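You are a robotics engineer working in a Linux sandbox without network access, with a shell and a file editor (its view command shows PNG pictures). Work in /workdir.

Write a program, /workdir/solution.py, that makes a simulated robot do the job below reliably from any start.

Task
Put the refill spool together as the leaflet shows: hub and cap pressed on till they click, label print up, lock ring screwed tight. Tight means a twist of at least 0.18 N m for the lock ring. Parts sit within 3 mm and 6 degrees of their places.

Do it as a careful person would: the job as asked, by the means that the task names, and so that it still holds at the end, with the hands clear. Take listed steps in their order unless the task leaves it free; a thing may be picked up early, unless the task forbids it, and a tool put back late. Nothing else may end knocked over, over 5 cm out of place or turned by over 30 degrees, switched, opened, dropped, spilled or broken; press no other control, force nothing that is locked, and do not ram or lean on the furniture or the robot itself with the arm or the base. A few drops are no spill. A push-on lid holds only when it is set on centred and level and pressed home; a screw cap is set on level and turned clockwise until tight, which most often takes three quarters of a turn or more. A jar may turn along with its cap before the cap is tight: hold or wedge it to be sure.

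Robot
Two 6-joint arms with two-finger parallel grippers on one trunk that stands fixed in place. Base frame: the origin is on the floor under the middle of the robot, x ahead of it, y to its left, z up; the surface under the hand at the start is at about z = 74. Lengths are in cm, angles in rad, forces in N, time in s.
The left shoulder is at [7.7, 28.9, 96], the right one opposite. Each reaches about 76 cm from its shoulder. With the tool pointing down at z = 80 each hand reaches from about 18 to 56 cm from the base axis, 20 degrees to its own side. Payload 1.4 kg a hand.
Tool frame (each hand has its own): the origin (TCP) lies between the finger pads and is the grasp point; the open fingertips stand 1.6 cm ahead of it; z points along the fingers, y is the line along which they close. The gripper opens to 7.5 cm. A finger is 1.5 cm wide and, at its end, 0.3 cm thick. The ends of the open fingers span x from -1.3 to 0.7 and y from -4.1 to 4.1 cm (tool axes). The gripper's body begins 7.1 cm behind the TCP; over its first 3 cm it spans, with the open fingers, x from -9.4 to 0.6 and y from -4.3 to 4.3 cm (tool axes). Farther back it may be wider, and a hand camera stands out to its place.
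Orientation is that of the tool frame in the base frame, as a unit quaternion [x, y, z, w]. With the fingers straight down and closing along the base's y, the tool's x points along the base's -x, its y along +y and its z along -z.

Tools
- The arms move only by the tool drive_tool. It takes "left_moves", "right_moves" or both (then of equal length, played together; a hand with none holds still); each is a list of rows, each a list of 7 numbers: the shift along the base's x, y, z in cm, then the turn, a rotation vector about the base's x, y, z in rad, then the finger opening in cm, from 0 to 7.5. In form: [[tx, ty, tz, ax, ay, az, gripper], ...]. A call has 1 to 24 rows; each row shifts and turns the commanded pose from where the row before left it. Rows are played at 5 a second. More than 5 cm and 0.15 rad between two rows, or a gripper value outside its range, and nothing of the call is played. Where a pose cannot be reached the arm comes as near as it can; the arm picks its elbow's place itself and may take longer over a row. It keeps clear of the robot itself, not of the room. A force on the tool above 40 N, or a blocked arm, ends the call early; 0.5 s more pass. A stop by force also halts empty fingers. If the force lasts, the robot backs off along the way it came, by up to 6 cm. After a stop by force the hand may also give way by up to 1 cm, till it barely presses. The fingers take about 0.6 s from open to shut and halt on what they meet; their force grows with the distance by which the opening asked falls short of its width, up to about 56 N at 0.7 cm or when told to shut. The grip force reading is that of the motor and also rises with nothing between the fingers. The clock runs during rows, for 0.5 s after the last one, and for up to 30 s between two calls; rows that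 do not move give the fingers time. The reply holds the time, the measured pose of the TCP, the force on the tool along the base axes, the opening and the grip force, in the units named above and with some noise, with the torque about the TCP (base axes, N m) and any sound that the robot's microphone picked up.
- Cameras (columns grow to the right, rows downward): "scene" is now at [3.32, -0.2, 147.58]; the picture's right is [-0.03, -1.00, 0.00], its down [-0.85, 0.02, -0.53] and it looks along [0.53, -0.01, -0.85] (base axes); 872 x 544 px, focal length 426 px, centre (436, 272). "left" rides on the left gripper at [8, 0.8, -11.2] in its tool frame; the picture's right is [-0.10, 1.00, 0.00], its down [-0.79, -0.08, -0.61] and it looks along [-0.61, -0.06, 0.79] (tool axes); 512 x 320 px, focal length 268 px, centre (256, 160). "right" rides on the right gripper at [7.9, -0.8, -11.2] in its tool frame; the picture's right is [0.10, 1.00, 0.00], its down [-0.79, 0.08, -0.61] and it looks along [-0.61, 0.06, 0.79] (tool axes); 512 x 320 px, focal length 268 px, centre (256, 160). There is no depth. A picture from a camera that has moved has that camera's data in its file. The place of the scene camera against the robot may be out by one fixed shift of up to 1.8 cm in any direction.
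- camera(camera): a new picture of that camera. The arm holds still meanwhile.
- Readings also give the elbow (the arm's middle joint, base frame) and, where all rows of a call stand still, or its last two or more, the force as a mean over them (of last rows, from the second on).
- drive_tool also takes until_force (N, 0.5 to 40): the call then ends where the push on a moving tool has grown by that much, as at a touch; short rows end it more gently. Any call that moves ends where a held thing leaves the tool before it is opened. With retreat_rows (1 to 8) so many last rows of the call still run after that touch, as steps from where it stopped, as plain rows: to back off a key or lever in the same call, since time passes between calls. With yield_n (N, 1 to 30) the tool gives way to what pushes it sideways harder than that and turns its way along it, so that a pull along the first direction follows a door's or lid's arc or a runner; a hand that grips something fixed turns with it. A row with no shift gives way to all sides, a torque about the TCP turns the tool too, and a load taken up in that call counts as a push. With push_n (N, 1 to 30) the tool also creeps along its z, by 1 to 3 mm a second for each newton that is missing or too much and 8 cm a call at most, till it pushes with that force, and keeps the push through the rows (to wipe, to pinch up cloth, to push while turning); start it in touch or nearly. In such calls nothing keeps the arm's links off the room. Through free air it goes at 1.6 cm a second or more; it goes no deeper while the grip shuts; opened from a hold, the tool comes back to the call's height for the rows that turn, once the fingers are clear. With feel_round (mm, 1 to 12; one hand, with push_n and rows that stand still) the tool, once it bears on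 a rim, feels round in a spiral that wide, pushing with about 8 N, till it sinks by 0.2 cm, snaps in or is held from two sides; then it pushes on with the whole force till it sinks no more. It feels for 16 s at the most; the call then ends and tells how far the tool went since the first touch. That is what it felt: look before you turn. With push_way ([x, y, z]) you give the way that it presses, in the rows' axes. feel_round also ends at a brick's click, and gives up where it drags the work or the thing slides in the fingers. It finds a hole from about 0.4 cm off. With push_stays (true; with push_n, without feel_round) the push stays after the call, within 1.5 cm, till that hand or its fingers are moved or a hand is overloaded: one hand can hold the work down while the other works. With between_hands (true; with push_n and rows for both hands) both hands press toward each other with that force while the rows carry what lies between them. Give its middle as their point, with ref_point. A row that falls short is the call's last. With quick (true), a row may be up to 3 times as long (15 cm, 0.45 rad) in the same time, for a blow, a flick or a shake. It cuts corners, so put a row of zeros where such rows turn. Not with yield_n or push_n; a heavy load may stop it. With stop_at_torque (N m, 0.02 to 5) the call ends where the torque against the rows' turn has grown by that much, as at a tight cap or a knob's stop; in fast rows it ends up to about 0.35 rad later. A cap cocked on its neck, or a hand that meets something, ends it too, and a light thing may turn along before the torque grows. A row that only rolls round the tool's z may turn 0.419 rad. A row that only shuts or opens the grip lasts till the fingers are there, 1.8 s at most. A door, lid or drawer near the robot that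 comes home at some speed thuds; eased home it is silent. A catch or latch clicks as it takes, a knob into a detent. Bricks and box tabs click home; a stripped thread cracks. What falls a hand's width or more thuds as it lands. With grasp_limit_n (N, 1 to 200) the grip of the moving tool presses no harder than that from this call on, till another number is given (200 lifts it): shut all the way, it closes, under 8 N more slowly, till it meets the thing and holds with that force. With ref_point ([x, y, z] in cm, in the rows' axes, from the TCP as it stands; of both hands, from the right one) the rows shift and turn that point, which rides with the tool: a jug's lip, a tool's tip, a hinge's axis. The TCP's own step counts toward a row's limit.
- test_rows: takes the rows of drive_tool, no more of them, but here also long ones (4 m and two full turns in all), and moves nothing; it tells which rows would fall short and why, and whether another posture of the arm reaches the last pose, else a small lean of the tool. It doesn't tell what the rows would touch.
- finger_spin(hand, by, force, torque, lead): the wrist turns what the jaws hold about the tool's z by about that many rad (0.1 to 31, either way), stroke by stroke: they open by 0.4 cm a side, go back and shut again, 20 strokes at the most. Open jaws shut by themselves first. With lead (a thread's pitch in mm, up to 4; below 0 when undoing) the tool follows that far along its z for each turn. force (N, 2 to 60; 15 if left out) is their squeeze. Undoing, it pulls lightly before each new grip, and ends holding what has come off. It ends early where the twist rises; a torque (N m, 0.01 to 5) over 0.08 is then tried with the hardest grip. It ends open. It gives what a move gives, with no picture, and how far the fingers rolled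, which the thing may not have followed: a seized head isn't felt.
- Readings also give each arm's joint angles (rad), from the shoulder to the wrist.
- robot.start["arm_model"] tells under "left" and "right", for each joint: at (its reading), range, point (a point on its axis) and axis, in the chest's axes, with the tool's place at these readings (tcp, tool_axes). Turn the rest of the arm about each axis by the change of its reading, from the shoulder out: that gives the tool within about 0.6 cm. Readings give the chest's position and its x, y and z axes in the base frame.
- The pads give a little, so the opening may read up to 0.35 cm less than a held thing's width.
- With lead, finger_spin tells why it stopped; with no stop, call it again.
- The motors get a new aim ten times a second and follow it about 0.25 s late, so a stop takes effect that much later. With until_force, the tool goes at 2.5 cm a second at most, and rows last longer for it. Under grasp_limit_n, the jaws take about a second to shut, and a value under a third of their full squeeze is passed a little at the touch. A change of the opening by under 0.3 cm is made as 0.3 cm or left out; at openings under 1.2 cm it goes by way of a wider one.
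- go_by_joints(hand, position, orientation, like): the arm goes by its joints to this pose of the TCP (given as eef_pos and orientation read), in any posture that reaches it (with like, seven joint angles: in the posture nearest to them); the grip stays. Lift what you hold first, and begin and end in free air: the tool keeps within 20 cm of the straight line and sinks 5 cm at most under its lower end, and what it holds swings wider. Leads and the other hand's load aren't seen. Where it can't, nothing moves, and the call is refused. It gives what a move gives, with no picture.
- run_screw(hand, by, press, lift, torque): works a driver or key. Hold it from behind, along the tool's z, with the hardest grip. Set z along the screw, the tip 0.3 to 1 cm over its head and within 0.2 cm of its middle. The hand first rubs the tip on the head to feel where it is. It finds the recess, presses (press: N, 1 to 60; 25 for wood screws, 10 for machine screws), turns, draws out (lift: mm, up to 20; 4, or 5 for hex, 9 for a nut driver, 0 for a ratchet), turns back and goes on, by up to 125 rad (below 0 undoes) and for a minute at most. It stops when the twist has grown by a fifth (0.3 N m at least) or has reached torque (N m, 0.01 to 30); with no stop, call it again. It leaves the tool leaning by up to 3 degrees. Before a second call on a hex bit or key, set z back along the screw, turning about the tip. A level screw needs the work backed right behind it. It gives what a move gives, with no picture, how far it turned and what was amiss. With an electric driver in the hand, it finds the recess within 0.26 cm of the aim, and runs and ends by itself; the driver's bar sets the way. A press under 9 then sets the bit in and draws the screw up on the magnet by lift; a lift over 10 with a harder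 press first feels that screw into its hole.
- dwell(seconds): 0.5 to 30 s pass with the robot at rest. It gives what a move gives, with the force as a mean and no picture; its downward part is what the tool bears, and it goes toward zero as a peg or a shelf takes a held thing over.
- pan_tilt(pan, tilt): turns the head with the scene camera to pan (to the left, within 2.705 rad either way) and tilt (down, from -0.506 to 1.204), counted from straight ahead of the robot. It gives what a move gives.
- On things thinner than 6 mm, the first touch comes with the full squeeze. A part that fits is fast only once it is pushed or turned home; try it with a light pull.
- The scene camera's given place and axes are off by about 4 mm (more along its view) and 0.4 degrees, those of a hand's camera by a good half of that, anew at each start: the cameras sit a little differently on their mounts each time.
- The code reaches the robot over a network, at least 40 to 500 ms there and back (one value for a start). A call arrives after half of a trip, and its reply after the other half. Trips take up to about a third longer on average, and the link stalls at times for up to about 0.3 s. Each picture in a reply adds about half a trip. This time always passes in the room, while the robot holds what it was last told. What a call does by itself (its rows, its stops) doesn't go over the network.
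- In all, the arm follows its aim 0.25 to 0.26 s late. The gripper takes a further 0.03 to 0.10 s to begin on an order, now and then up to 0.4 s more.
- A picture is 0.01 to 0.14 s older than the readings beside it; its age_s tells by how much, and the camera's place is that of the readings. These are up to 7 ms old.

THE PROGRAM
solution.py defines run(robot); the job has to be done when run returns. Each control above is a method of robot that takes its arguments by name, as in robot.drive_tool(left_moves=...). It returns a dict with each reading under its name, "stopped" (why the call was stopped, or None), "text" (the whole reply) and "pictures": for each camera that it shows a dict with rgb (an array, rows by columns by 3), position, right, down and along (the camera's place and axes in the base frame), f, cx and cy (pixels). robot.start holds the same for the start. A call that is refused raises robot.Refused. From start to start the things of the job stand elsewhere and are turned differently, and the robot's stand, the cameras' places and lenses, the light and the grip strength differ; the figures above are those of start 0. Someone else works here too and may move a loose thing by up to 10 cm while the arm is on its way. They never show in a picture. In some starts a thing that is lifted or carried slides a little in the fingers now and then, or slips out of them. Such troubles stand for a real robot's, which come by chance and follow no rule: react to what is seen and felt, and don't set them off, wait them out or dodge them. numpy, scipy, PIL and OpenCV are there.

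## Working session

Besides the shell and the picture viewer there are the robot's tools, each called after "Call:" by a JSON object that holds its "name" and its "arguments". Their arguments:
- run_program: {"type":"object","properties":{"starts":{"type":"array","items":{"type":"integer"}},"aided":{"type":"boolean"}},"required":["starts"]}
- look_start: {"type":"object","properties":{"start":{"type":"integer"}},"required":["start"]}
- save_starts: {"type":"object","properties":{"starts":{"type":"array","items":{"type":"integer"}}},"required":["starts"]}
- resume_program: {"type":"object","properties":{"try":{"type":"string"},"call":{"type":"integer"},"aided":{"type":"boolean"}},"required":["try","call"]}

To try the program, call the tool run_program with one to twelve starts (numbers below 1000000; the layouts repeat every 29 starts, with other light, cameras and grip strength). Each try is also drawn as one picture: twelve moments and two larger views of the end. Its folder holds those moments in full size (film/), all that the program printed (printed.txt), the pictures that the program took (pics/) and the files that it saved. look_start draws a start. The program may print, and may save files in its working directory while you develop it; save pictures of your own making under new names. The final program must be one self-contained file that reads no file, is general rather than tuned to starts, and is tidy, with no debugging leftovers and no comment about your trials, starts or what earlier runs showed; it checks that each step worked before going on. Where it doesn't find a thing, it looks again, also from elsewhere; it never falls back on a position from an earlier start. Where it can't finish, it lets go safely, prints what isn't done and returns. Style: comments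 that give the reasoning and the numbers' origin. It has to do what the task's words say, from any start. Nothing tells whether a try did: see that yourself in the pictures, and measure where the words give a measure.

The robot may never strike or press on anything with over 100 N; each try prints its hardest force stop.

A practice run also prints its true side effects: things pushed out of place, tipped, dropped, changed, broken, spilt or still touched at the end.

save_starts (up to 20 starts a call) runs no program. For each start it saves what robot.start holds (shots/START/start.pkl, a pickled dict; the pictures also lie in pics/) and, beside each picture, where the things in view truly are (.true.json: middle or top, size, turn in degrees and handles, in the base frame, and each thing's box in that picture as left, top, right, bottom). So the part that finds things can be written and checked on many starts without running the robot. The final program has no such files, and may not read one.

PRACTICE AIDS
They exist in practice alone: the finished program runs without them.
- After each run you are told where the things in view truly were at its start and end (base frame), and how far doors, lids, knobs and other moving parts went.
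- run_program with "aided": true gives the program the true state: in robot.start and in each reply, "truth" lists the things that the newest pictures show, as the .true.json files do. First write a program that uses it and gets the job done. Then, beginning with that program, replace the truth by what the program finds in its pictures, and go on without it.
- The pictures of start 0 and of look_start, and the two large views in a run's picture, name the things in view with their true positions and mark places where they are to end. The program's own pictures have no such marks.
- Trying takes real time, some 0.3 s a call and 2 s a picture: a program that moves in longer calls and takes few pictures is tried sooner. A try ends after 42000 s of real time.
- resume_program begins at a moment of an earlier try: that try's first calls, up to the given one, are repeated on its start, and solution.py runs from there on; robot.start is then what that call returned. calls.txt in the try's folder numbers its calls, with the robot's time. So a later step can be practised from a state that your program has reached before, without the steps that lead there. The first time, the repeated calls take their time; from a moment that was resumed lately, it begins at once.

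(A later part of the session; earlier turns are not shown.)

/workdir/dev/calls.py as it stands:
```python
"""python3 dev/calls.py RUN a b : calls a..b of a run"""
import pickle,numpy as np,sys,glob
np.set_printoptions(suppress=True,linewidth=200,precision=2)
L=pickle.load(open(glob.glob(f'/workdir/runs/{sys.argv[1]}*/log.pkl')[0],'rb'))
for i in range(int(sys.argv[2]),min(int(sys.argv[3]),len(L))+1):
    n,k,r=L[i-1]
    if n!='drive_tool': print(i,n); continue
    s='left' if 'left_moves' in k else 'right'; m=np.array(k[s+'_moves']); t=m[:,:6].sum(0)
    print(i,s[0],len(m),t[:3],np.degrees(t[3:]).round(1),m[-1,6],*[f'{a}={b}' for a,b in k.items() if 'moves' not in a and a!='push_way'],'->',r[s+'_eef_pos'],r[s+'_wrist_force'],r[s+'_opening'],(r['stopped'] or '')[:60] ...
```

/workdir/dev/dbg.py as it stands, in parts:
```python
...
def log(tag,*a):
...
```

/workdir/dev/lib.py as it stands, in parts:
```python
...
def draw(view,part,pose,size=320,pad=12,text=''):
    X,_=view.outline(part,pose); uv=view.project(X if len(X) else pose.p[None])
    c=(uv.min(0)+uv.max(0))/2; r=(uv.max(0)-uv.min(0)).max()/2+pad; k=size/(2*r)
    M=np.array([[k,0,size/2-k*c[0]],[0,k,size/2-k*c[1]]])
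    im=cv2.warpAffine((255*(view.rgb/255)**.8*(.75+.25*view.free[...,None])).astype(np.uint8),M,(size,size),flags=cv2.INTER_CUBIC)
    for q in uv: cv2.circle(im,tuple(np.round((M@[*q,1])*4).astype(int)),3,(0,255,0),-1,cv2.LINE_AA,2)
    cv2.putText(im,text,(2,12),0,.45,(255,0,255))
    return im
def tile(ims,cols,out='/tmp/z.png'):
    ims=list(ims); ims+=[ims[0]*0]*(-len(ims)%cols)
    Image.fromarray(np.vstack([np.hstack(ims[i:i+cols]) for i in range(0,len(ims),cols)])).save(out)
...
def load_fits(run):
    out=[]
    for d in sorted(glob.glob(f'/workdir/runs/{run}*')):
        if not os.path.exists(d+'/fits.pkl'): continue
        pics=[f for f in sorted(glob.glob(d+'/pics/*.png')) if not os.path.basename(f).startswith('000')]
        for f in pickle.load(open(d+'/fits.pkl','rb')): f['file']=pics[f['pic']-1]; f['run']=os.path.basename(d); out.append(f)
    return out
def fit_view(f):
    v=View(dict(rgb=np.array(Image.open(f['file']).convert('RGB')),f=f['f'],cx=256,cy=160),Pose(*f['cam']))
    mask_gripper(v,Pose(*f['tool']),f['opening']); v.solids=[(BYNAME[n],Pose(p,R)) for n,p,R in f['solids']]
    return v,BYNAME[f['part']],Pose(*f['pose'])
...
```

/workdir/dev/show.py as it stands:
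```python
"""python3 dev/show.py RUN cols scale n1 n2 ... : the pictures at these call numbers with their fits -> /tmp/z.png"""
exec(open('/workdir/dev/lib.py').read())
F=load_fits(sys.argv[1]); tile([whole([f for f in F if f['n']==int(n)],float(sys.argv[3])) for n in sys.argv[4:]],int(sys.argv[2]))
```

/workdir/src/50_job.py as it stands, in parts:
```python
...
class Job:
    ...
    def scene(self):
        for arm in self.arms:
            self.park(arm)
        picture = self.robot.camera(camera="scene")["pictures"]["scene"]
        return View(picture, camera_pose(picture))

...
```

```bash
cd /workdir && for s in 0 1 4 5 6; do echo "== $s"; tail -n 22 runs/025_start$s/debug.txt | cut -c1-200; cat runs/025_start$s/printed.txt; done
```

```text
== 0
183 r load upper  true [ 56.5 -20.5  78.7] t0 s0.84 [ 56.19 -22.91  78.81] lean[-0.66 -0.99]
187 r load upper  true [31.5 11.1 81.1] t2 s0.92 [30.26  9.65 81.67] lean[0.26 0.7 ]
187 r spot refill true [34.7  2.5 74.4] t0 s0.87 [33.52  1.27 74.29] lean[ 1.07 -0.19]
187 r neck hub true [34.8  2.5 74.4] t0 s0.79 [33.63  1.15 74.27] lean[ 0.03 -0.03]
189 r load upper  true [34.5  2.5 80.8] t2 s0.93 [33.45  0.96 81.23] lean[1.15 0.33]
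191 r load upper  true [34.6  3.1 79.8] t10 s0.93 [33.39  1.52 81.28] lean[-2.95  7.73]
194 r aim upper  believed [-0.05  0.15  2.25] true [-0.1  0.4  0.5] err 0.26 lean [-2.71  8.99] t11
196 r state 0.02 p[35.03 -2.53 82.1 ] F[-1.  -0.5 -0.7] Tz 0.0 op 4.86 gf 53.9 
199 r state [-0.02  0.11  0.03] p[35.14 -2.81 82.06] F[-1.2 -2.  -0.4] Tz 0.01 op 4.86 gf 54.0 
204 r spot upper  true [34.8  2.4 78.2] t0 s0.93 [33.45  1.24 78.19] lean[ 0.44 -1.28]
204 r neck hub true [34.8  2.5 74.4] t0 s0.84 [33.47  1.24 74.39] lean[ 0.   -0.01]
204 r inspect upper  true [34.8  2.4 78.2] t0 s0.93 [33.46  1.24 78.18] lean[ 0.58 -1.53] [-0.01  0.   -0.01]
SNAP 204
204 r STEP label  true [ 45.3 -31.7  76.2] t0
208 r spot label  true [ 45.3 -31.7  76.2] t0 s0.99 [ 44.67 -34.2   76.14] lean[ 0.15 -0.12]
211 r spot label  true [ 45.3 -31.7  76.2] t0 s0.99 [ 44.7  -34.42  76.04] lean[ 0.2  -0.12]
216 r grasp [-0.03  0.   -1.  ] -0.23 [-0.11 -0.02 -0.23]
220 r state [-0.02 -0.01 -0.27] p[ 44.58 -37.58  77.37] F[-1.8  0.3  3.5] Tz 0.03 op 3.27 gf 0.1 
222 r state [-0.05 -0.02 -0.2 ] p[ 44.55 -37.59  77.44] F[-2.4  0.3 -0.4] Tz -0.01 op 3.27 gf 0.9 
223 r shut p[ 44.56 -37.58  77.43] F[-0.8  0.3  0.7] Tz -0.02 op 2.13 gf 10.2 
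224 r shut p[ 44.56 -37.59  77.43] F[-1.4 -0.2  0.9] Tz 0.01 op 2.13 gf 10.7 
226 r load label  true [ 45.6 -31.9  78.5] t1 s0.97 [ 45.04 -34.52  78.4 ] lean[-0.07 -0.37]
SETBACK 228 the right arm was stopped: stopped in row 19 (right hand): the held thing left the tool; the commanded pose is now the measured one
== 1
 91 l state 0.11 p[30.98  3.26 78.3 ] F[-0.5  0.6 -0.3] Tz -0.01 op 4.86 gf 58.5 
 92 l press p[31.03  3.19 78.21] F[-1.2  1.7  9.2] Tz 0.04 op 4.86 gf 58.7 
 93 l press p[31.02  3.17 78.09] F[-1.3  2.4 18.1] Tz 0.03 op 4.86 gf 58.8 
94 HEARD snap
 94 l press p[30.97  3.22 77.94] F[-1.8  1.3 27.2] Tz 0.02 op 4.87 gf 59.3 heard: snap
103 l spot lower  true [29.4  3.1 74. ] t0 s0.95 [30.61  3.54 74.57] lean[0.14 0.21]
103 l inspect hub true [29.4  3.1 74.4] t0 s0.86 [30.63  3.54 75.02] lean[-0.09  0.7 ] [ 0.02 -0.    0.05]
SNAP 103
103 l STEP refill true [61.9 42.9 74.4] t0
106 l spot refill true [61.9 42.9 74.4] t0 s0.82 [63.29 42.99 74.3 ] lean[-1.   -0.17]
109 l spot refill true [61.9 42.9 74.4] t0 s0.80 [63.37 42.79 74.33] lean[-1.06 -0.17]
112 l grasp [-0.02  0.42 -1.  ] 0.1 [-0.25 -0.06  0.11]
113 l shut p[62.65 38.43 78.52] F[1.3 0.6 1.2] Tz 0.02 op 3.75 gf 11.4 
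114 l shut p[62.66 38.43 78.52] F[-2.4  0.7  0.6] Tz -0.03 op 3.69 gf 56.8 
117 l load refill true [61.7 42.8 76.4] t1 s0.94 [63.06 42.67 76.8 ] lean[ 0.4  -0.41]
121 l load refill true [36.4  9.2 83.2] t0 s0.94 [37.61  9.53 83.38] lean[ 0.2  -0.06]
121 l spot lower  true [29.4  3.1 74. ] t0 s0.86 [30.63  3.34 74.13] lean[0.06 0.08]
125 l load refill true [29.4  3.  81.1] t1 s0.94 [30.74  3.47 81.38] lean[-0.37 -0.26]
128 l aim refill believed [-0.04  0.06  5.92] true [-0.2 -0.3  5.7] err 0.39 lean [ 0.43 -0.71] t1
134 l state 1.38 p[27.14  0.78 82.29] F[-2.4  2.4  3.4] Tz 0.08 op 3.67 gf 56.5 
137 l load refill true [29.3  2.6 80.7] t3 s0.94 [30.73  3.26 81.33] lean[ 1.62 -2.14]
137 l spot lower  true [29.4  3.1 74. ] t0 s0.30 [30.92  3.51 74.1 ] lean[-0.01 -0.02]
SETBACK 137 the lower flange is not in sight
== 4
240 r spot upper  true [31.3  3.2 78.2] t0 s0.92 [32.84  3.04 78.7 ] lean[ 0.42 -0.21]
240 r neck hub true [31.2  3.2 74.4] t0 s0.72 [32.78  2.99 74.89] lean[-0.01 -0.  ]
240 r inspect label  true [31.3  3.1 78.6] t0 s0.97 [32.89  3.   79.01] lean[ 0.69 -0.42] [ 0.11  0.01 -0.07]
SNAP 240
240 r STEP lock r true [ 40.2 -10.5  74. ] t0
244 r spot lock r true [ 40.2 -10.5  74. ] t0 s0.94 [ 41.79 -10.68  74.07] lean[-0.18 -0.23]
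251 r spot lock r true [ 40.2 -10.5  74. ] t0 s0.94 [ 41.84 -10.53  74.07] lean[-0.62 -0.12]
257 r grasp [ 0.52  0.   -1.  ] -0.07 [-0.19 -0.06 -0.07]
258 r shut p[ 41.74 -10.53  76.28] F[ 0.  -0.7  1.6] Tz -0.01 op 5.4 gf 7.0 
259 r shut p[ 41.74 -10.53  76.28] F[1.5 0.1 1.5] Tz 0.01 op 5.36 gf 58.8 
261 r load lock r true [ 40.3 -10.6  76. ] t0 s0.93 [ 41.71 -10.66  76.43] lean[-0.39 -0.83]
265 r load lock r true [31.2  3.1 83.1] t1 s0.86 [32.69  2.81 83.71] lean[ 0.04 -0.13]
265 r spot upper  true [31.3  3.2 78.2] t0 s0.92 [32.84  3.01 78.66] lean[0.21 0.04]
265 r neck hub true [31.2  3.2 74.4] t0 s0.91 [32.89  3.08 74.85] lean[0.01 0.  ]
267 r load lock r true [31.4  3.5 81.5] t1 s0.83 [32.95  3.26 82.05] lean[0.48 0.13]
267 r spot upper  true [31.3  3.2 78.2] t0 s0.93 [32.83  2.97 78.65] lean[ 0.22 -0.09]
267 r neck hub true [31.2  3.2 74.4] t0 s0.78 [32.88  3.05 74.85] lean[0.01 0.  ]
270 r aim lock r believed [-0.08  0.04  1.62] true [0.1 0.1 1.4] err 0.19 lean [1.11 1.24] t2
272 r state -0.09 p[32.88  3.14 82.53] F[-0.7 -1.3 -0.3] Tz -0.01 op 5.36 gf 58.1 
278 r spot upper  true [31.   2.9 78.2] t0 s0.93 [32.83  2.68 78.57] lean[ 0.1  -0.15]
278 r neck hub true [31.1  3.  74.4] t0 s0.43 [32.92  2.75 74.76] lean[ 0.02 -0.  ]
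278 r ring lock r true [30.6  2.7 78.7] t17 s0.61 [33.12  2.63 80.42] lean[-3.27 -2.83] [ 0.25 -0.13  1.25] [ 0.29 -0.05  1.85]
SETBACK 287 the fingers missed the lock ring
== 5
110 l spot refill true [56.4 42.7 74.4] t0 s0.88 [57.27 43.04 74.12] lean[-0.95 -0.53]
119 l grasp [-0.51  0.   -1.  ] -0.43 [-0.31 -0.03 -0.43]
120 l shut p[55.13 39.38 77.91] F[1.1 1.1 1.8] Tz 0.1 op 4.3 gf 5.1 
121 l shut p[54.99 39.58 78.14] F[3.  0.3 4.2] Tz 0.1 op 3.73 gf 58.5 
124 l load refill true [56.6 42.2 77.8] t2 s0.76 [57.34 42.56 77.91] lean[-4.53  1.6 ]
129 l load refill true [37.8  9.7 82.3] t5 s0.76 [38.04  9.76 82.7 ] lean[-0.31 -1.68]
129 l spot lower  true [30.4  4.8 74. ] t0 s0.92 [30.6   4.81 73.86] lean[ 0.1  -0.13]
132 l load refill true [30.8  5.2 80.9] t4 s0.88 [30.67  4.97 81.58] lean[ 3.05 -2.75]
138 l aim refill believed [ 0.01 -0.03  5.95] true [0.3 0.2 5.2] err 0.37 lean [ 2.97 -3.34] t4
147 l state 0.01 p[27.1   2.45 80.52] F[-0.5  0.1 -1.3] Tz 0.02 op 3.7 gf 57.6 
153 l spot refill true [31.   5.3 74.4] t0 s0.94 [31.29  5.08 74.52] lean[-0.18 -0.17]
153 l neck hub true [31.1  5.4 74.4] t0 s0.83 [31.37  5.14 74.5 ] lean[0.01 0.02]
153 l inspect refill true [31.   5.3 74.4] t0 s0.94 [31.29  5.08 74.52] lean[-0.22 -0.24] [-0.08 -0.06  0.02]
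SNAP 153
153 l STEP upper  true [ 55.  -25.4  76.2] t0
159 r spot upper  true [ 55.  -25.4  76.2] t0 s0.83 [ 55.46 -25.83  75.94] lean[-0.33 -0.45]
163 r spot upper  true [ 55.  -25.4  76.2] t0 s0.81 [ 55.53 -26.05  75.87] lean[-0.31 -0.48]
169 r grasp [-0.15  0.   -1.  ] 0.01 [-0.03  0.04  0.01]
171 r state [ 0.23 -0.   -0.21] p[ 55.1  -30.55  77.27] F[ 3.9 -0.1  3.7] Tz 0.0 op 6.1 gf 0.1 
172 r state [0.22 0.03 0.14] p[ 55.09 -30.52  77.62] F[-3.9 -0.6 -0.1] Tz -0.03 op 6.1 gf 0.1 
173 r shut p[ 55.04 -30.5   77.73] F[-3.6 -0.1  0.7] Tz -0.01 op 0.0 gf 0.0 
174 r shut p[ 55.04 -30.5   77.73] F[-4.5  1.  -0.3] Tz 0.03 op 0.0 gf 0.0 
SETBACK 174 the fingers missed the upper flange
== 6
  5 l survey lower  true [49.7 -2.2 74. ] t0 s0.87 [51.3  -1.91 74.39] lean[-0.75  0.07]
  5 l survey hub true [43.6 35.  74.4] t0 s0.74 [45.43 35.65 74.37] lean[-0.27  0.56]
  5 l survey refill true [57.3 35.2 74.4] t0 s0.92 [59.4  35.97 74.36] lean[-0.4 -0.2]
  5 l survey upper  true [ 56.  -25.7  76.2] t0 s0.77 [ 57.79 -25.59  76.63] lean[0.17 0.29]
  5 l survey label  true [ 45.8 -37.7  76.2] t0 s0.99 [ 47.54 -37.77  76.5 ] lean[-0.44  0.36]
  5 l survey lock r true [ 30.5 -21.7  74. ] t0 s0.94 [ 32.04 -21.51  74.24] lean[-0.29  0.19]
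  5 l survey desicc true [51.6 18.  74.4] t0 s0.86 [53.68 18.56 74.3 ] lean[-0.1   0.17]
  5 l survey cap true [ 56.1 -36.5  74.4] t0 s0.90 [ 58.36 -36.78  74.3 ] lean[-0.29  0.08]
  8 r calib upper  true [ 56.  -25.7  76.2] t0 s0.81 [ 55.6  -25.4   75.86] lean[ 1.57 -0.84]
 11 r calib upper  true [ 56.  -25.7  76.2] t0 s0.78 [ 56.25 -25.32  75.94] lean[ 0.36 -0.15]
 11 r zeros [-0.52 -1.9  -2.2 ] [1.65 0.13 0.22] [0.25 0.23 0.02]
 17 l calib lower  true [49.7 -2.2 74. ] t0 s0.86 [49.61 -2.42 74.23] lean[0.26 1.15]
 22 l calib lower  true [49.7 -2.2 74. ] t0 s0.83 [50.19 -2.08 74.09] lean[ 0.12 -0.2 ]
 22 l zeros [ 1.03 -0.07 -2.67] [ 1.54  0.41 -0.11] [ 0.51  0.12 -0.12]
 22 l STEP lower  true [49.7 -2.2 74. ] t0
 29 r spot lower  true [49.7 -2.2 74. ] t0 s0.88 [51.44 -2.2  74.16] lean[ 0.15 -0.49]
 36 r spot lower  true [49.7 -2.2 74. ] t0 s0.73 [51.56 -2.46 74.32] lean[-1.1   0.35]
 45 r grasp [ 0.57  0.21 -1.  ] -0.04 [-0.01 -0.11 -0.03]
 46 r shut p[51.22 -2.67 76.27] F[-0.4  0.7  1.1] Tz 0.01 op 3.85 gf 6.8 
 47 r shut p[51.22 -2.66 76.26] F[-0.7  0.1  1.5] Tz 0.0 op 3.77 gf 47.9 
SETBACK 49 the right arm was stopped: stopped in row 1 (right hand): the held thing left the tool; the commanded pose is now the measured one
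```

```bash
cd /workdir && python3 dev/calls.py 025_start6 40 49; python3 dev/calls.py 025_start0 222 228; python3 - <<'E'
import pickle
for run,name,a,b in (('025_start6','lower flange',44,49),('025_start0','label ring',224,228)):
    L=pickle.load(open(f'/workdir/runs/{run}/log.pkl','rb'))
    for i in range(a,b+1):
        n,k,r=L[i-1]
        print(i,n,r.get('time_s'),[(t['centre'],t['tilt']) for t in r.get('truth') or [] if t['name']==name], r.get('right_grip_force'))
    print(r['text'])
E
ls runs/025_start6; cat runs/025_start6/calls.txt | tail -5
```

```text
40 r 1 [-0.16  0.01 -0.4 ] [-0.2  0.4  0.1] 6.0 -> [49.86, -2.78, 77.66] [-4.8, -1.6, -0.9] 6.0  
41 r 1 [-0.15  0.01 -0.18] [-0.1  0.3  0.1] 6.0 -> [49.85, -2.77, 77.64] [1.1, 1.0, -0.3] 6.0  
42 r 1 [-0.14  0.   -0.16] [-0.1  0.3  0.1] 6.0 -> [49.72, -2.78, 77.56] [-0.8, -0.3, 0.6] 6.0  
43 r 1 [-0.05  0.01 -0.61] [-0.1  0.2  0.1] 6.0 -> [49.74, -2.76, 77.09] [-2.7, -2.3, 0.5] 6.0  
44 r 1 [-0.06 -0.   -0.38] [-0.1  0.2  0.1] 6.0 -> [49.7, -2.7, 76.86] [2.2, 1.5, -0.2] 6.0  
45 r 1 [-0.03 -0.04 -0.53] [-0.1  0.2  0. ] 6.0 -> [49.63, -2.88, 76.3] [-2.0, -0.6, 1.0] 6.0  
46 r 2 [0. 0. 0.] [0. 0. 0.] 0.0 grasp_limit_n=7 -> [49.57, -2.8, 76.05] [-0.4, 0.7, 1.1] 3.85  
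47 r 2 [0. 0. 0.] [0. 0. 0.] 0.0 grasp_limit_n=200 -> [49.57, -2.79, 76.04] [-0.7, 0.1, 1.5] 3.77  
48 r 4 [0.37 0.23 3.75] [ 0.7 -1.1 -0. ] 0.0 -> [49.26, -3.05, 77.61] [-0.5, 0.4, -0.7] 2.95  
49 r 3 [0.21 0.2  0.65] [ 0.7 -1.  -0. ] 0.0 -> [49.52, -2.89, 78.28] [-0.1, 1.0, 0.1] 0.0 stopped in row 1 (right hand): the held thing left the tool; 
222 r 3 [0.   0.   0.31] [0. 0. 0.] 3.3 -> [45.16, -35.29, 77.77] [-2.4, 0.3, -0.4] 3.27  
223 r 2 [0. 0. 0.] [0. 0. 0.] 0.0 grasp_limit_n=7 -> [45.17, -35.28, 77.76] [-0.8, 0.3, 0.7] 2.13  
224 r 2 [0. 0. 0.] [0. 0. 0.] 0.0 grasp_limit_n=12 -> [45.17, -35.29, 77.76] [-1.4, -0.2, 0.9] 2.13  
225 r 4 [ 0.58 -0.08  3.67] [-0.2 -1.5  0. ] 0.0 -> [45.48, -35.32, 80.29] [-0.1, 0.7, -0.4] 2.13  
226 camera
227 r 2 [0.   0.   3.66] [0. 0. 0.] 0.0 -> [45.53, -35.31, 83.96] [-1.6, 0.0, -1.0] 2.17  
228 r 19 [-14.75  41.4    0.58] [-1.9 -0.8 52. ] 0.0 -> [31.22, 5.94, 85.83] [1.0, 1.3, -0.8] 1.06 stopped in row 19 (right hand): the held thing left the tool 
44 drive_tool 61.9 [([49.7, -2.2, 74.6], 0)] 0.0
45 drive_tool 62.7 [([49.7, -2.2, 74.6], 0)] 0.1
46 drive_tool 65.8 [([49.7, -2.3, 74.6], 0)] 6.8
47 drive_tool 66.8 [([49.7, -2.2, 74.6], 0)] 47.9
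48 drive_tool 68.2 [([49.3, -2.6, 74.7], 0)] 0.1
49 drive_tool 69.1 [([49.3, -2.6, 74.6], 0)] 40.7
time_s: 69.1
left_eef_pos: [23.68, 49.85, 98.15]
left_orientation: [-0.414, 0.91, -0.002, 0.005]
left_wrist_force: [0.7, -0.7, -0.2]
left_ft_torque: [-0.01, 0.01, -0.01]
left_opening: 7.5
left_grip_force: 0.0
left_joint angles: [-0.848, 0.138, 0.0, 1.672, 1.326, 1.564, 0.005]
left_elbow: [9.7, 34.21, 122.19]
right_eef_pos: [49.52, -2.89, 78.28]
right_orientation: [-0.298, 0.951, 0.037, 0.074]
right_wrist_force: [-0.1, 1.0, 0.1]
right_ft_torque: [-0.01, 0.01, 0.02]
right_opening: 0.0
right_grip_force: 40.7
right_joint angles: [0.552, 1.21, 0.0, 0.707, 1.066, 1.536, -0.054]
right_elbow: [28.71, -16.0, 105.29]
right joints allow a turn about the tool's z of: [2.094, -1.92]
chest position: [0.0, -0.02, 96.01]
chest axes: [[1.0, 0.0, 0.0], [0.0, 1.0, 0.0], [0.0, 0.0, 1.0]]
head pan, tilt: [0.052, 1.061]
stopped in row 1 (right hand): the held thing left the tool; the commanded pose is now the measured one
224 drive_tool 278.8 [([45.3, -31.8, 76.3], 0)] 10.7
225 drive_tool 280.3 [([45.6, -31.9, 78.7], 1)] 10.8
226 camera None [([45.6, -31.9, 78.7], 1)] None
227 drive_tool 281.8 [([45.7, -31.9, 82.4], 1)] 10.8
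228 drive_tool 286.6 [([27.9, 10.9, 74.3], 3)] 0.0
time_s: 286.6
left_eef_pos: [25.52, 51.21, 98.37]
left_orientation: [-0.388, 0.921, -0.006, 0.03]
left_wrist_force: [0.4, 1.5, 0.7]
left_ft_torque: [-0.02, 0.04, 0.02]
left_opening: 7.49
left_grip_force: 0.1
left_joint angles: [-0.841, 0.183, 0.0, 1.604, 1.306, 1.534, -0.044]
left_elbow: [10.49, 35.09, 122.0]
right_eef_pos: [31.22, 5.94, 85.83]
right_orientation: [-0.409, 0.912, 0.001, 0.024]
right_wrist_force: [1.0, 1.3, -0.8]
right_ft_torque: [-0.01, 0.02, -0.02]
right_opening: 1.06
right_grip_force: 0.0
right_joint angles: [0.956, 0.873, 0.0, 1.054, 1.173, 1.592, 0.113]
right_elbow: [18.8, -11.8, 112.99]
right joints allow a turn about the tool's z of: [1.92, -2.269]
chest position: [0.01, 0.0, 96.0]
chest axes: [[1.0, 0.0, 0.0], [0.0, 1.0, 0.0], [0.0, 0.0, 1.0]]
head pan, tilt: [-0.026, 1.011]
stopped in row 19 (right hand): the held thing left the tool; the commanded pose is now the measured one
calls.txt
debug.txt
film
film.png
fits.pkl
log.pkl
pics
printed.txt
solution.py
45 62.7 s drive_tool
46 65.8 s drive_tool
47 66.8 s drive_tool
48 68.2 s drive_tool
49 69.1 s drive_tool
```

```bash
cd /workdir && cat dev/lib.py dev/calsec.py; ls runs/025_start3/pics | head -5; python3 -c "
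from PIL import Image
im=Image.open('runs/025_start3/pics/'+sorted(__import__('os').listdir('runs/025_start3/pics'))[1]) if False else None
import glob
f=sorted(glob.glob('runs/025_start3/pics/*scene.png')); print(f)
im=Image.open(f[-1]); im.crop((270,30,560,220)).resize((1160,760),Image.LANCZOS).save('/tmp/z.png')
"
```

```text
import glob,pickle,json,sys,time,os
exec(compile(''.join(open(_f).read() for _f in sorted(glob.glob('/workdir/src/[0-8]*.py'))),'src','exec'))
from PIL import Image
np.set_printoptions(suppress=True,linewidth=160)
TN={'lower flange':LOWER,'refill hub':HUB,'filament refill':REFILL,'upper flange':UPPER,'label ring':LABEL,'lock ring':RING,'desiccant cartridge':CARTRIDGE,'hub cap':CAP}
def tpose(t): return Pose([*t['centre'][:2],t['foot_top_z'][0]],turn(UP*np.radians(t['yaw']+30)))
def hand_view(st,pic,c,mount=None):
    tool=Pose(st[c+'_eef_pos'],Rotation.from_quat(st[c+'_orientation']).as_matrix())
    v=View(pic,camera_pose(pic))
    if mount is None:
        p,_=v.fit(lambda p:finger_outline(v,p,st[c+'_opening']),tool,[.25]*3+[.004]*3,(12,8,5,3,2,2))
        mount=tool.inv(p.p)
    v.pose=v.pose.moved(-tool.R@mount)
    mask_gripper(v,tool,st[c+'_opening'])
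    return v,tool,mount
def draw(view,part,pose,size=320,pad=12,text=''):
    X,_=view.outline(part,pose); uv=view.project(X if len(X) else pose.p[None])
    c=(uv.min(0)+uv.max(0))/2; r=(uv.max(0)-uv.min(0)).max()/2+pad; k=size/(2*r)
    M=np.array([[k,0,size/2-k*c[0]],[0,k,size/2-k*c[1]]])
    im=cv2.warpAffine((255*(view.rgb/255)**.8*(.75+.25*view.free[...,None])).astype(np.uint8),M,(size,size),flags=cv2.INTER_CUBIC)
    for q in uv: cv2.circle(im,tuple(np.round((M@[*q,1])*4).astype(int)),3,(0,255,0),-1,cv2.LINE_AA,2)
    cv2.putText(im,text,(2,12),0,.45,(255,0,255))
    return im
def tile(ims,cols,out='/tmp/z.png'):
    ims=list(ims); ims+=[ims[0]*0]*(-len(ims)%cols)
    Image.fromarray(np.vstack([np.hstack(ims[i:i+cols]) for i in range(0,len(ims),cols)])).save(out)
def load_pic(run,n,cam=None):
    f=glob.glob(f'/workdir/runs/{run}*/pics/{n:03d}_{cam or "*"}.png')[0]; j=json.load(open(f[:-4]+'.json'))
    return f,j
BYNAME={p.name:p for p in PARTS}
def load_fits(run):
    out=[]
    for d in sorted(glob.glob(f'/workdir/runs/{run}*')):
        if not os.path.exists(d+'/fits.pkl'): continue
        pics=[f for f in sorted(glob.glob(d+'/pics/*.png')) if not os.path.basename(f).startswith('000')]
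        for f in pickle.load(open(d+'/fits.pkl','rb')): f['file']=pics[f['pic']-1]; f['run']=os.path.basename(d); out.append(f)
    return out
def fit_view(f):
    v=View(dict(rgb=np.array(Image.open(f['file']).convert('RGB')),f=f['f'],cx=256,cy=160),Pose(*f['cam']))
    mask_gripper(v,Pose(*f['tool']),f['opening']); v.solids=[(BYNAME[n],Pose(p,R)) for n,p,R in f['solids']]
    return v,BYNAME[f['part']],Pose(*f['pose'])
def whole(fs,scale=1):
    v=fit_view(fs[0])[0]; im=cv2.resize((255*(v.rgb/255)**.8).astype(np.uint8),None,fx=scale,fy=scale,interpolation=cv2.INTER_CUBIC); txt=str(fs[0]['n'])
    for f,c in zip(fs,[(0,255,0),(255,0,255),(0,255,255),(255,255,0)]*3):
        v,part,pose=fit_view(f); txt+=f" {f['tag']}:{part.name[:3]} {f['score']:.2f}"
        for q in v.project(v.outline(part,pose)[0]): cv2.circle(im,tuple(np.round(((q+.5)*scale-.5)*4).astype(int)),3,c,-1,cv2.LINE_AA,2)
    cv2.putText(im,txt,(2,12),0,.45,(255,0,0)); return im
exec(open('/workdir/dev/lib.py').read())
import itertools
F=sum((load_fits(r) for r in sys.argv[2:]),[]); part=[p for p in PARTS if p.name.startswith(sys.argv[1])][0]
seen=set(); items=[]
for f in F:
    if f['part']!=part.name or (f['run'],f['n']) in seen or f['score']<.45: continue
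    seen.add((f['run'],f['n'])); v,_,pose=fit_view(f); ray=unit(pose.p-v.pose.p)
    lean=.03 if f['tag']=='load' else .007
    s=max((v.refine(part,pose,[.5,.5,.5,lean,lean,.05],start=pose.moved(ray*d+UP*e)) for d in(-.6,0,.6) for e in(-.25,0,.25)),key=lambda s:s.score)
    if s.score>.6: items.append([f,v,s.pose,lean,s.score])
items=items[::max(1,len(items)//24)]
print(len(items),'scores',np.round([i[4] for i in items],2))
keys=[tuple(c) for c in part.section]; n=2*len(keys); H=np.zeros((n,n)); g=np.zeros(n); cnt=np.zeros(len(keys))
for f,v,pose,lean,_ in items:
    at,nr=v.outline(part,pose); edge,w=v.find_edges(v.project(at),nr,3); own=pose.inv(at); r=np.hypot(*own[:,:2].T)
    c=(at-v.pose.p)@v.pose.R; miss=dot(edge-v.project(at),nr)
    slope=(np.c_[nr,-dot(nr,c[:,:2])/c[:,2]]*v.f/c[:,2:])@v.pose.R.T
    rad=unit(own*[1,1,0])@pose.R.T; A=np.zeros((len(at),n))
    for i in range(len(at)):
        d=np.hypot(part.section[:,0]-r[i],part.section[:,1]-own[i,2]); k=d.argmin()
        if d[k]<.01: A[i,2*k]=slope[i]@rad[i]; A[i,2*k+1]=slope[i]@pose.axis; cnt[k]+=w[i]
        elif abs(part.section[:,0]-r[i]).min()<.001: k=(abs(part.section[:,0]-r[i])*100+d).argmin(); A[i,2*k]=slope[i]@rad[i]
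    J=np.c_[slope,np.cross(at-pose.p,slope)]; w=w/(1+(miss/1.5)**2)**2/.5
    S=np.linalg.inv(J.T@(J*w[:,None])+np.diag(1/np.array([.5,.5,.5,lean,lean,.05])**2)); B=A.T@(J*w[:,None])
    H+=A.T@(A*w[:,None])-B@S@B.T; g+=A.T@(w*miss)-B@S@(J.T@(w*miss))
pr=np.ones(n)/.1**2
for k,(r,z) in enumerate(keys):
    if r==part.radius: pr[2*k]=1/.003**2
    if z==part.height: pr[2*k+1]=1/.003**2
C=np.linalg.inv(H+np.diag(pr)); d=C@g
for k,(r,z) in enumerate(keys):
    if cnt[k]: print(k,(float(r),float(z)),'->',round(r+d[2*k],2),round(z+d[2*k+1],2),'sd',np.sqrt(np.diag(C))[2*k:2*k+2].round(3),int(cnt[k]))
tile([draw(v,part,pose,380,text=f"{f['n']} {s:.2f}") for f,v,pose,_,s in items[::max(1,len(items)//4)][:4]],4,f'/tmp/sec_{sys.argv[1]}.png')
000_left.json
000_left.png
000_right.json
000_right.png
000_scene.json
['runs/025_start3/pics/000_scene.png', 'runs/025_start3/pics/006_scene.png']
```

View /tmp/z.png

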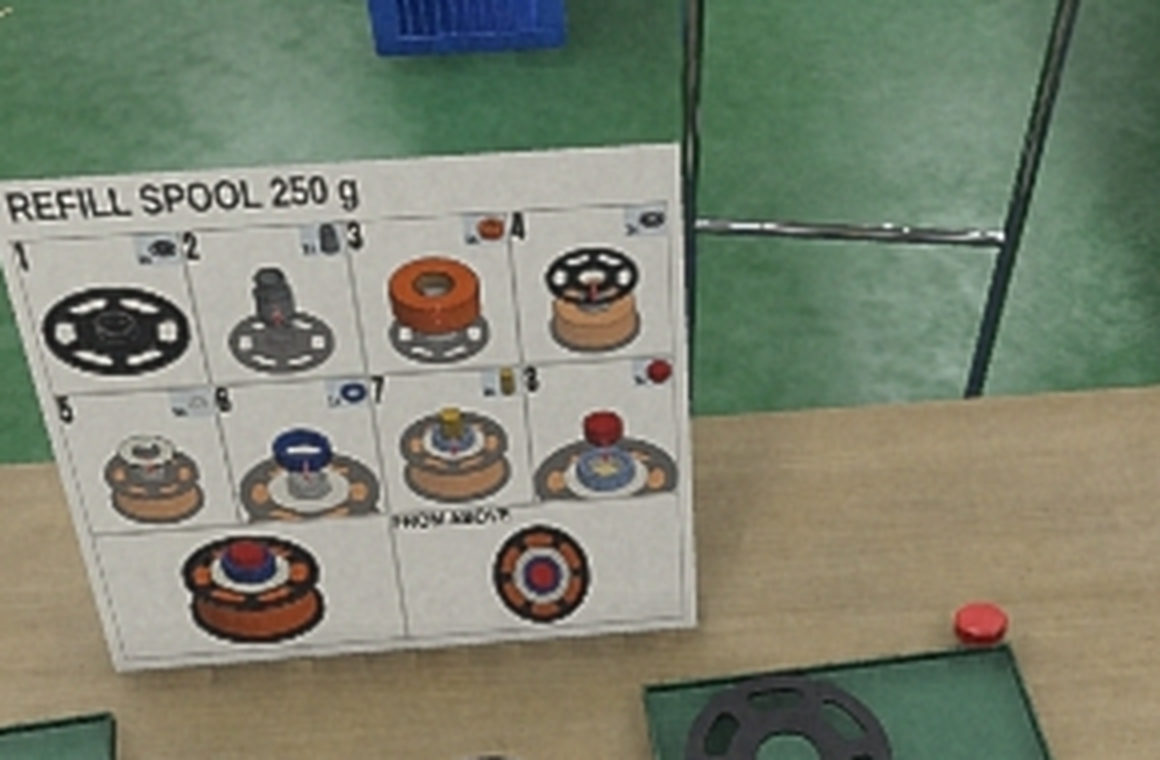

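```bash
cd /workdir && cat > /tmp/c.py <<'E'
exec(open('/workdir/dev/lib.py').read())
F=[f for r in ('023','025_start3') for f in load_fits(r) if f['part']=='cap']
ims=[]
for f in F:
    v,part,pose=fit_view(f); ims.append(draw(v,part,pose,290,text=f"{f['run'][:3]} {f['n']} {f['tag']} {f['score']:.2f}"))
tile(ims[-15:],5)
E
python3 /tmp/c.py
```

```text
(no output)
```

View /tmp/z.png

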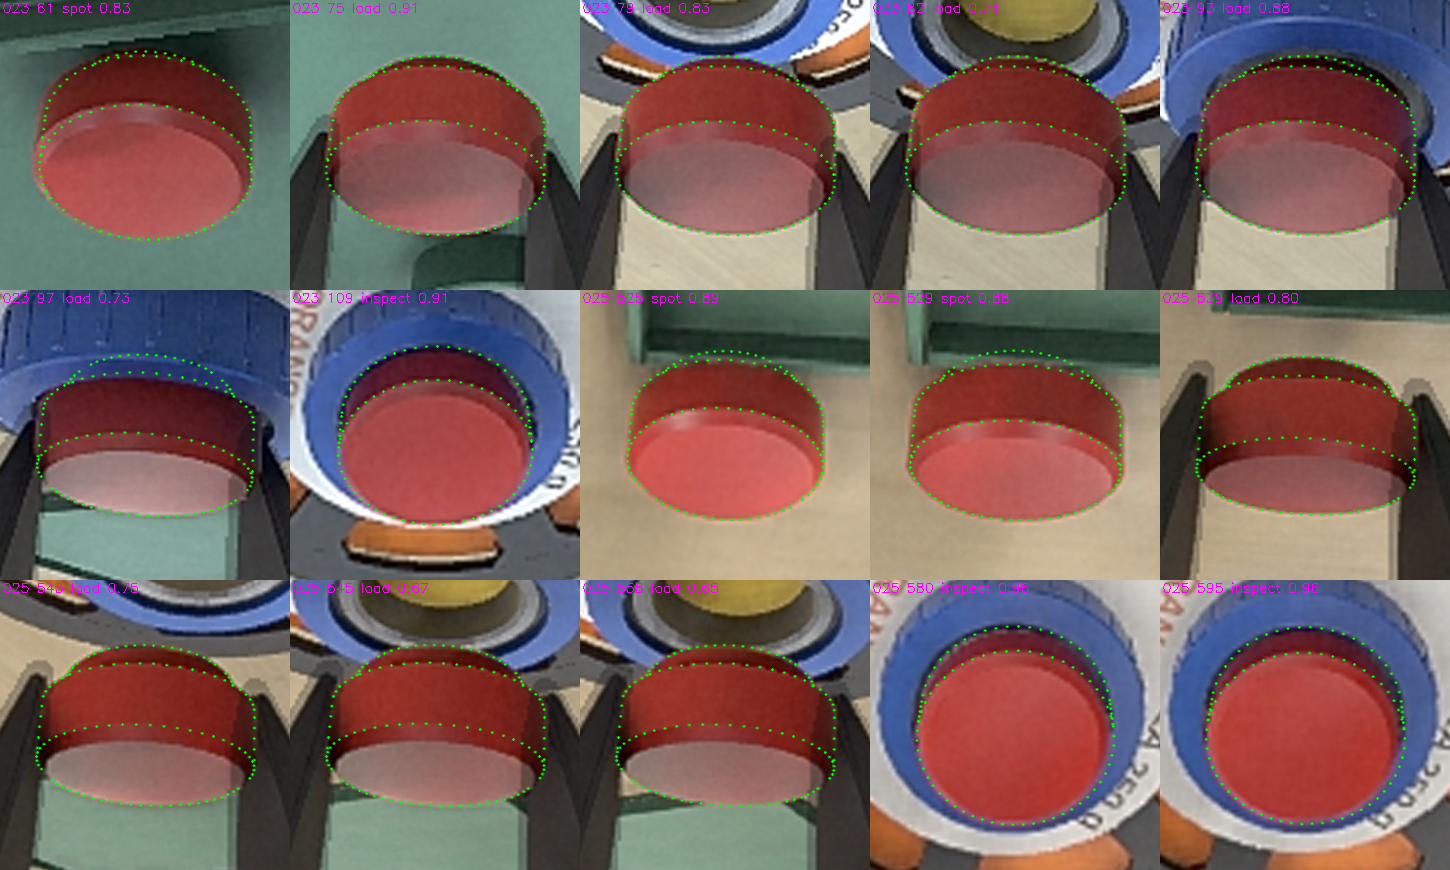

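```bash
cd /workdir && cp -r src /tmp/src_bak2 && python3 - <<'E'
import pickle,glob,collections
c=collections.Counter(); st=collections.Counter()
for f in glob.glob('runs/*/log.pkl'):
    for n,k,r in pickle.load(open(f,'rb')):
        if r.get('heard'): c[(n,repr(r['heard']))]+=1
        if r.get('stopped'): st[__import__('re').sub(r'[\d.]+','#',r['stopped'])[:130]]+=1
print(c); [print(v,k) for k,v in st.items()]
L=pickle.load(open('runs/025_start3/log.pkl','rb'))
print([ {k:(v if k!='truth' else '..') for k,v in r.items()} for n,k,r in L if n=='camera'][0].keys())
print(L[-1][2]['truth'][:3])
E
python3 dev/show.py 025_start5 3 1 124 129 132
```

```text
Traceback (most recent call last):
  File "<stdin>", line 4, in <module>
ValueError: too many values to unpack (expected 3)
```

View /tmp/z.png

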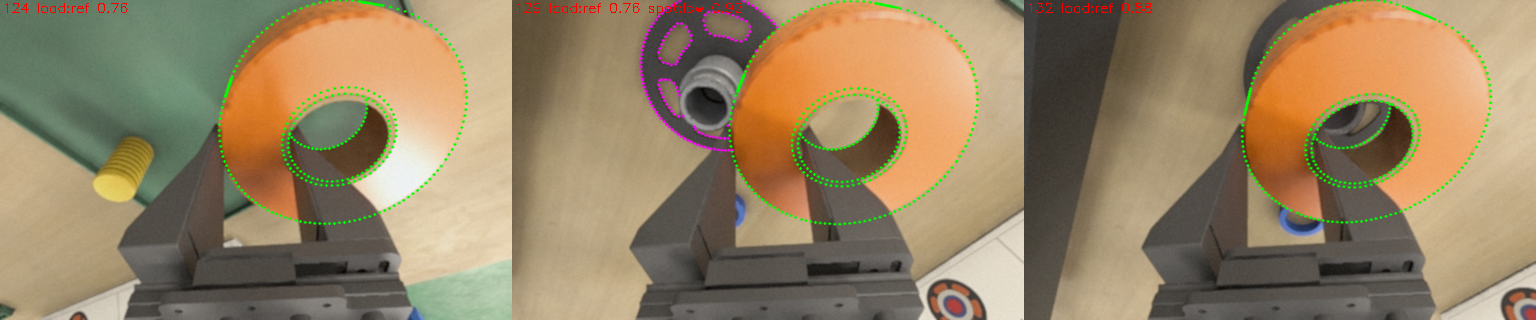

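```bash
cd /workdir && python3 - <<'E'
import pickle,glob,collections
c=collections.Counter(); st=collections.Counter()
for f in glob.glob('runs/*/log.pkl'):
    for x in pickle.load(open(f,'rb')):
        if len(x)!=3: continue
        n,k,r=x
        if r.get('heard'): c[(n,repr(r['heard']))]+=1
        if r.get('stopped'): st[__import__('re').sub(r'[\d.]+','#',r['stopped'])[:130]]+=1
print(c); [print(v,k) for k,v in st.items()]
L=pickle.load(open('runs/025_start3/log.pkl','rb'))
print([ {k:(v if k!='truth' else '..') for k,v in r.items()} for n,k,r in L if n=='camera'][0].keys())
print(L[-1][2]['truth'][:3])
E
```

```text
Counter({('drive_tool', "'snap'"): 18, ('drive_tool', "'pop'"): 4})
1 stopped in row # (right hand): the force on the tool passed its limit at # N (the readings are from after the stop); the commanded
7 stopped in row # (right hand): the torque grew by the amount asked; the commanded pose is now the measured one
1 the grip shut on nothing
3 the jaws are shut, and hold nothing
2 stopped in row # (right hand): the held thing left the tool; the commanded pose is now the measured one
dict_keys(['stopped', 'text', 'taken', 'truth'])
[{'name': 'lower flange', 'centre': [29.8, 6.7, 74.6], 'size': [14.0, 14.0, 1.2], 'yaw': 61.0, 'tilt': 0, 'foot_top_z': [74.0, 75.2]}, {'name': 'filament refill', 'centre': [29.8, 6.6, 76.2], 'size': [12.4, 12.4, 3.6], 'yaw': -113.0, 'tilt': 0, 'foot_top_z': [74.4, 78.0]}, {'name': 'upper flange', 'centre': [29.9, 6.7, 78.4], 'size': [14.0, 14.0, 0.4], 'yaw': 46.0, 'tilt': 0, 'foot_top_z': [78.2, 78.6]}]
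```

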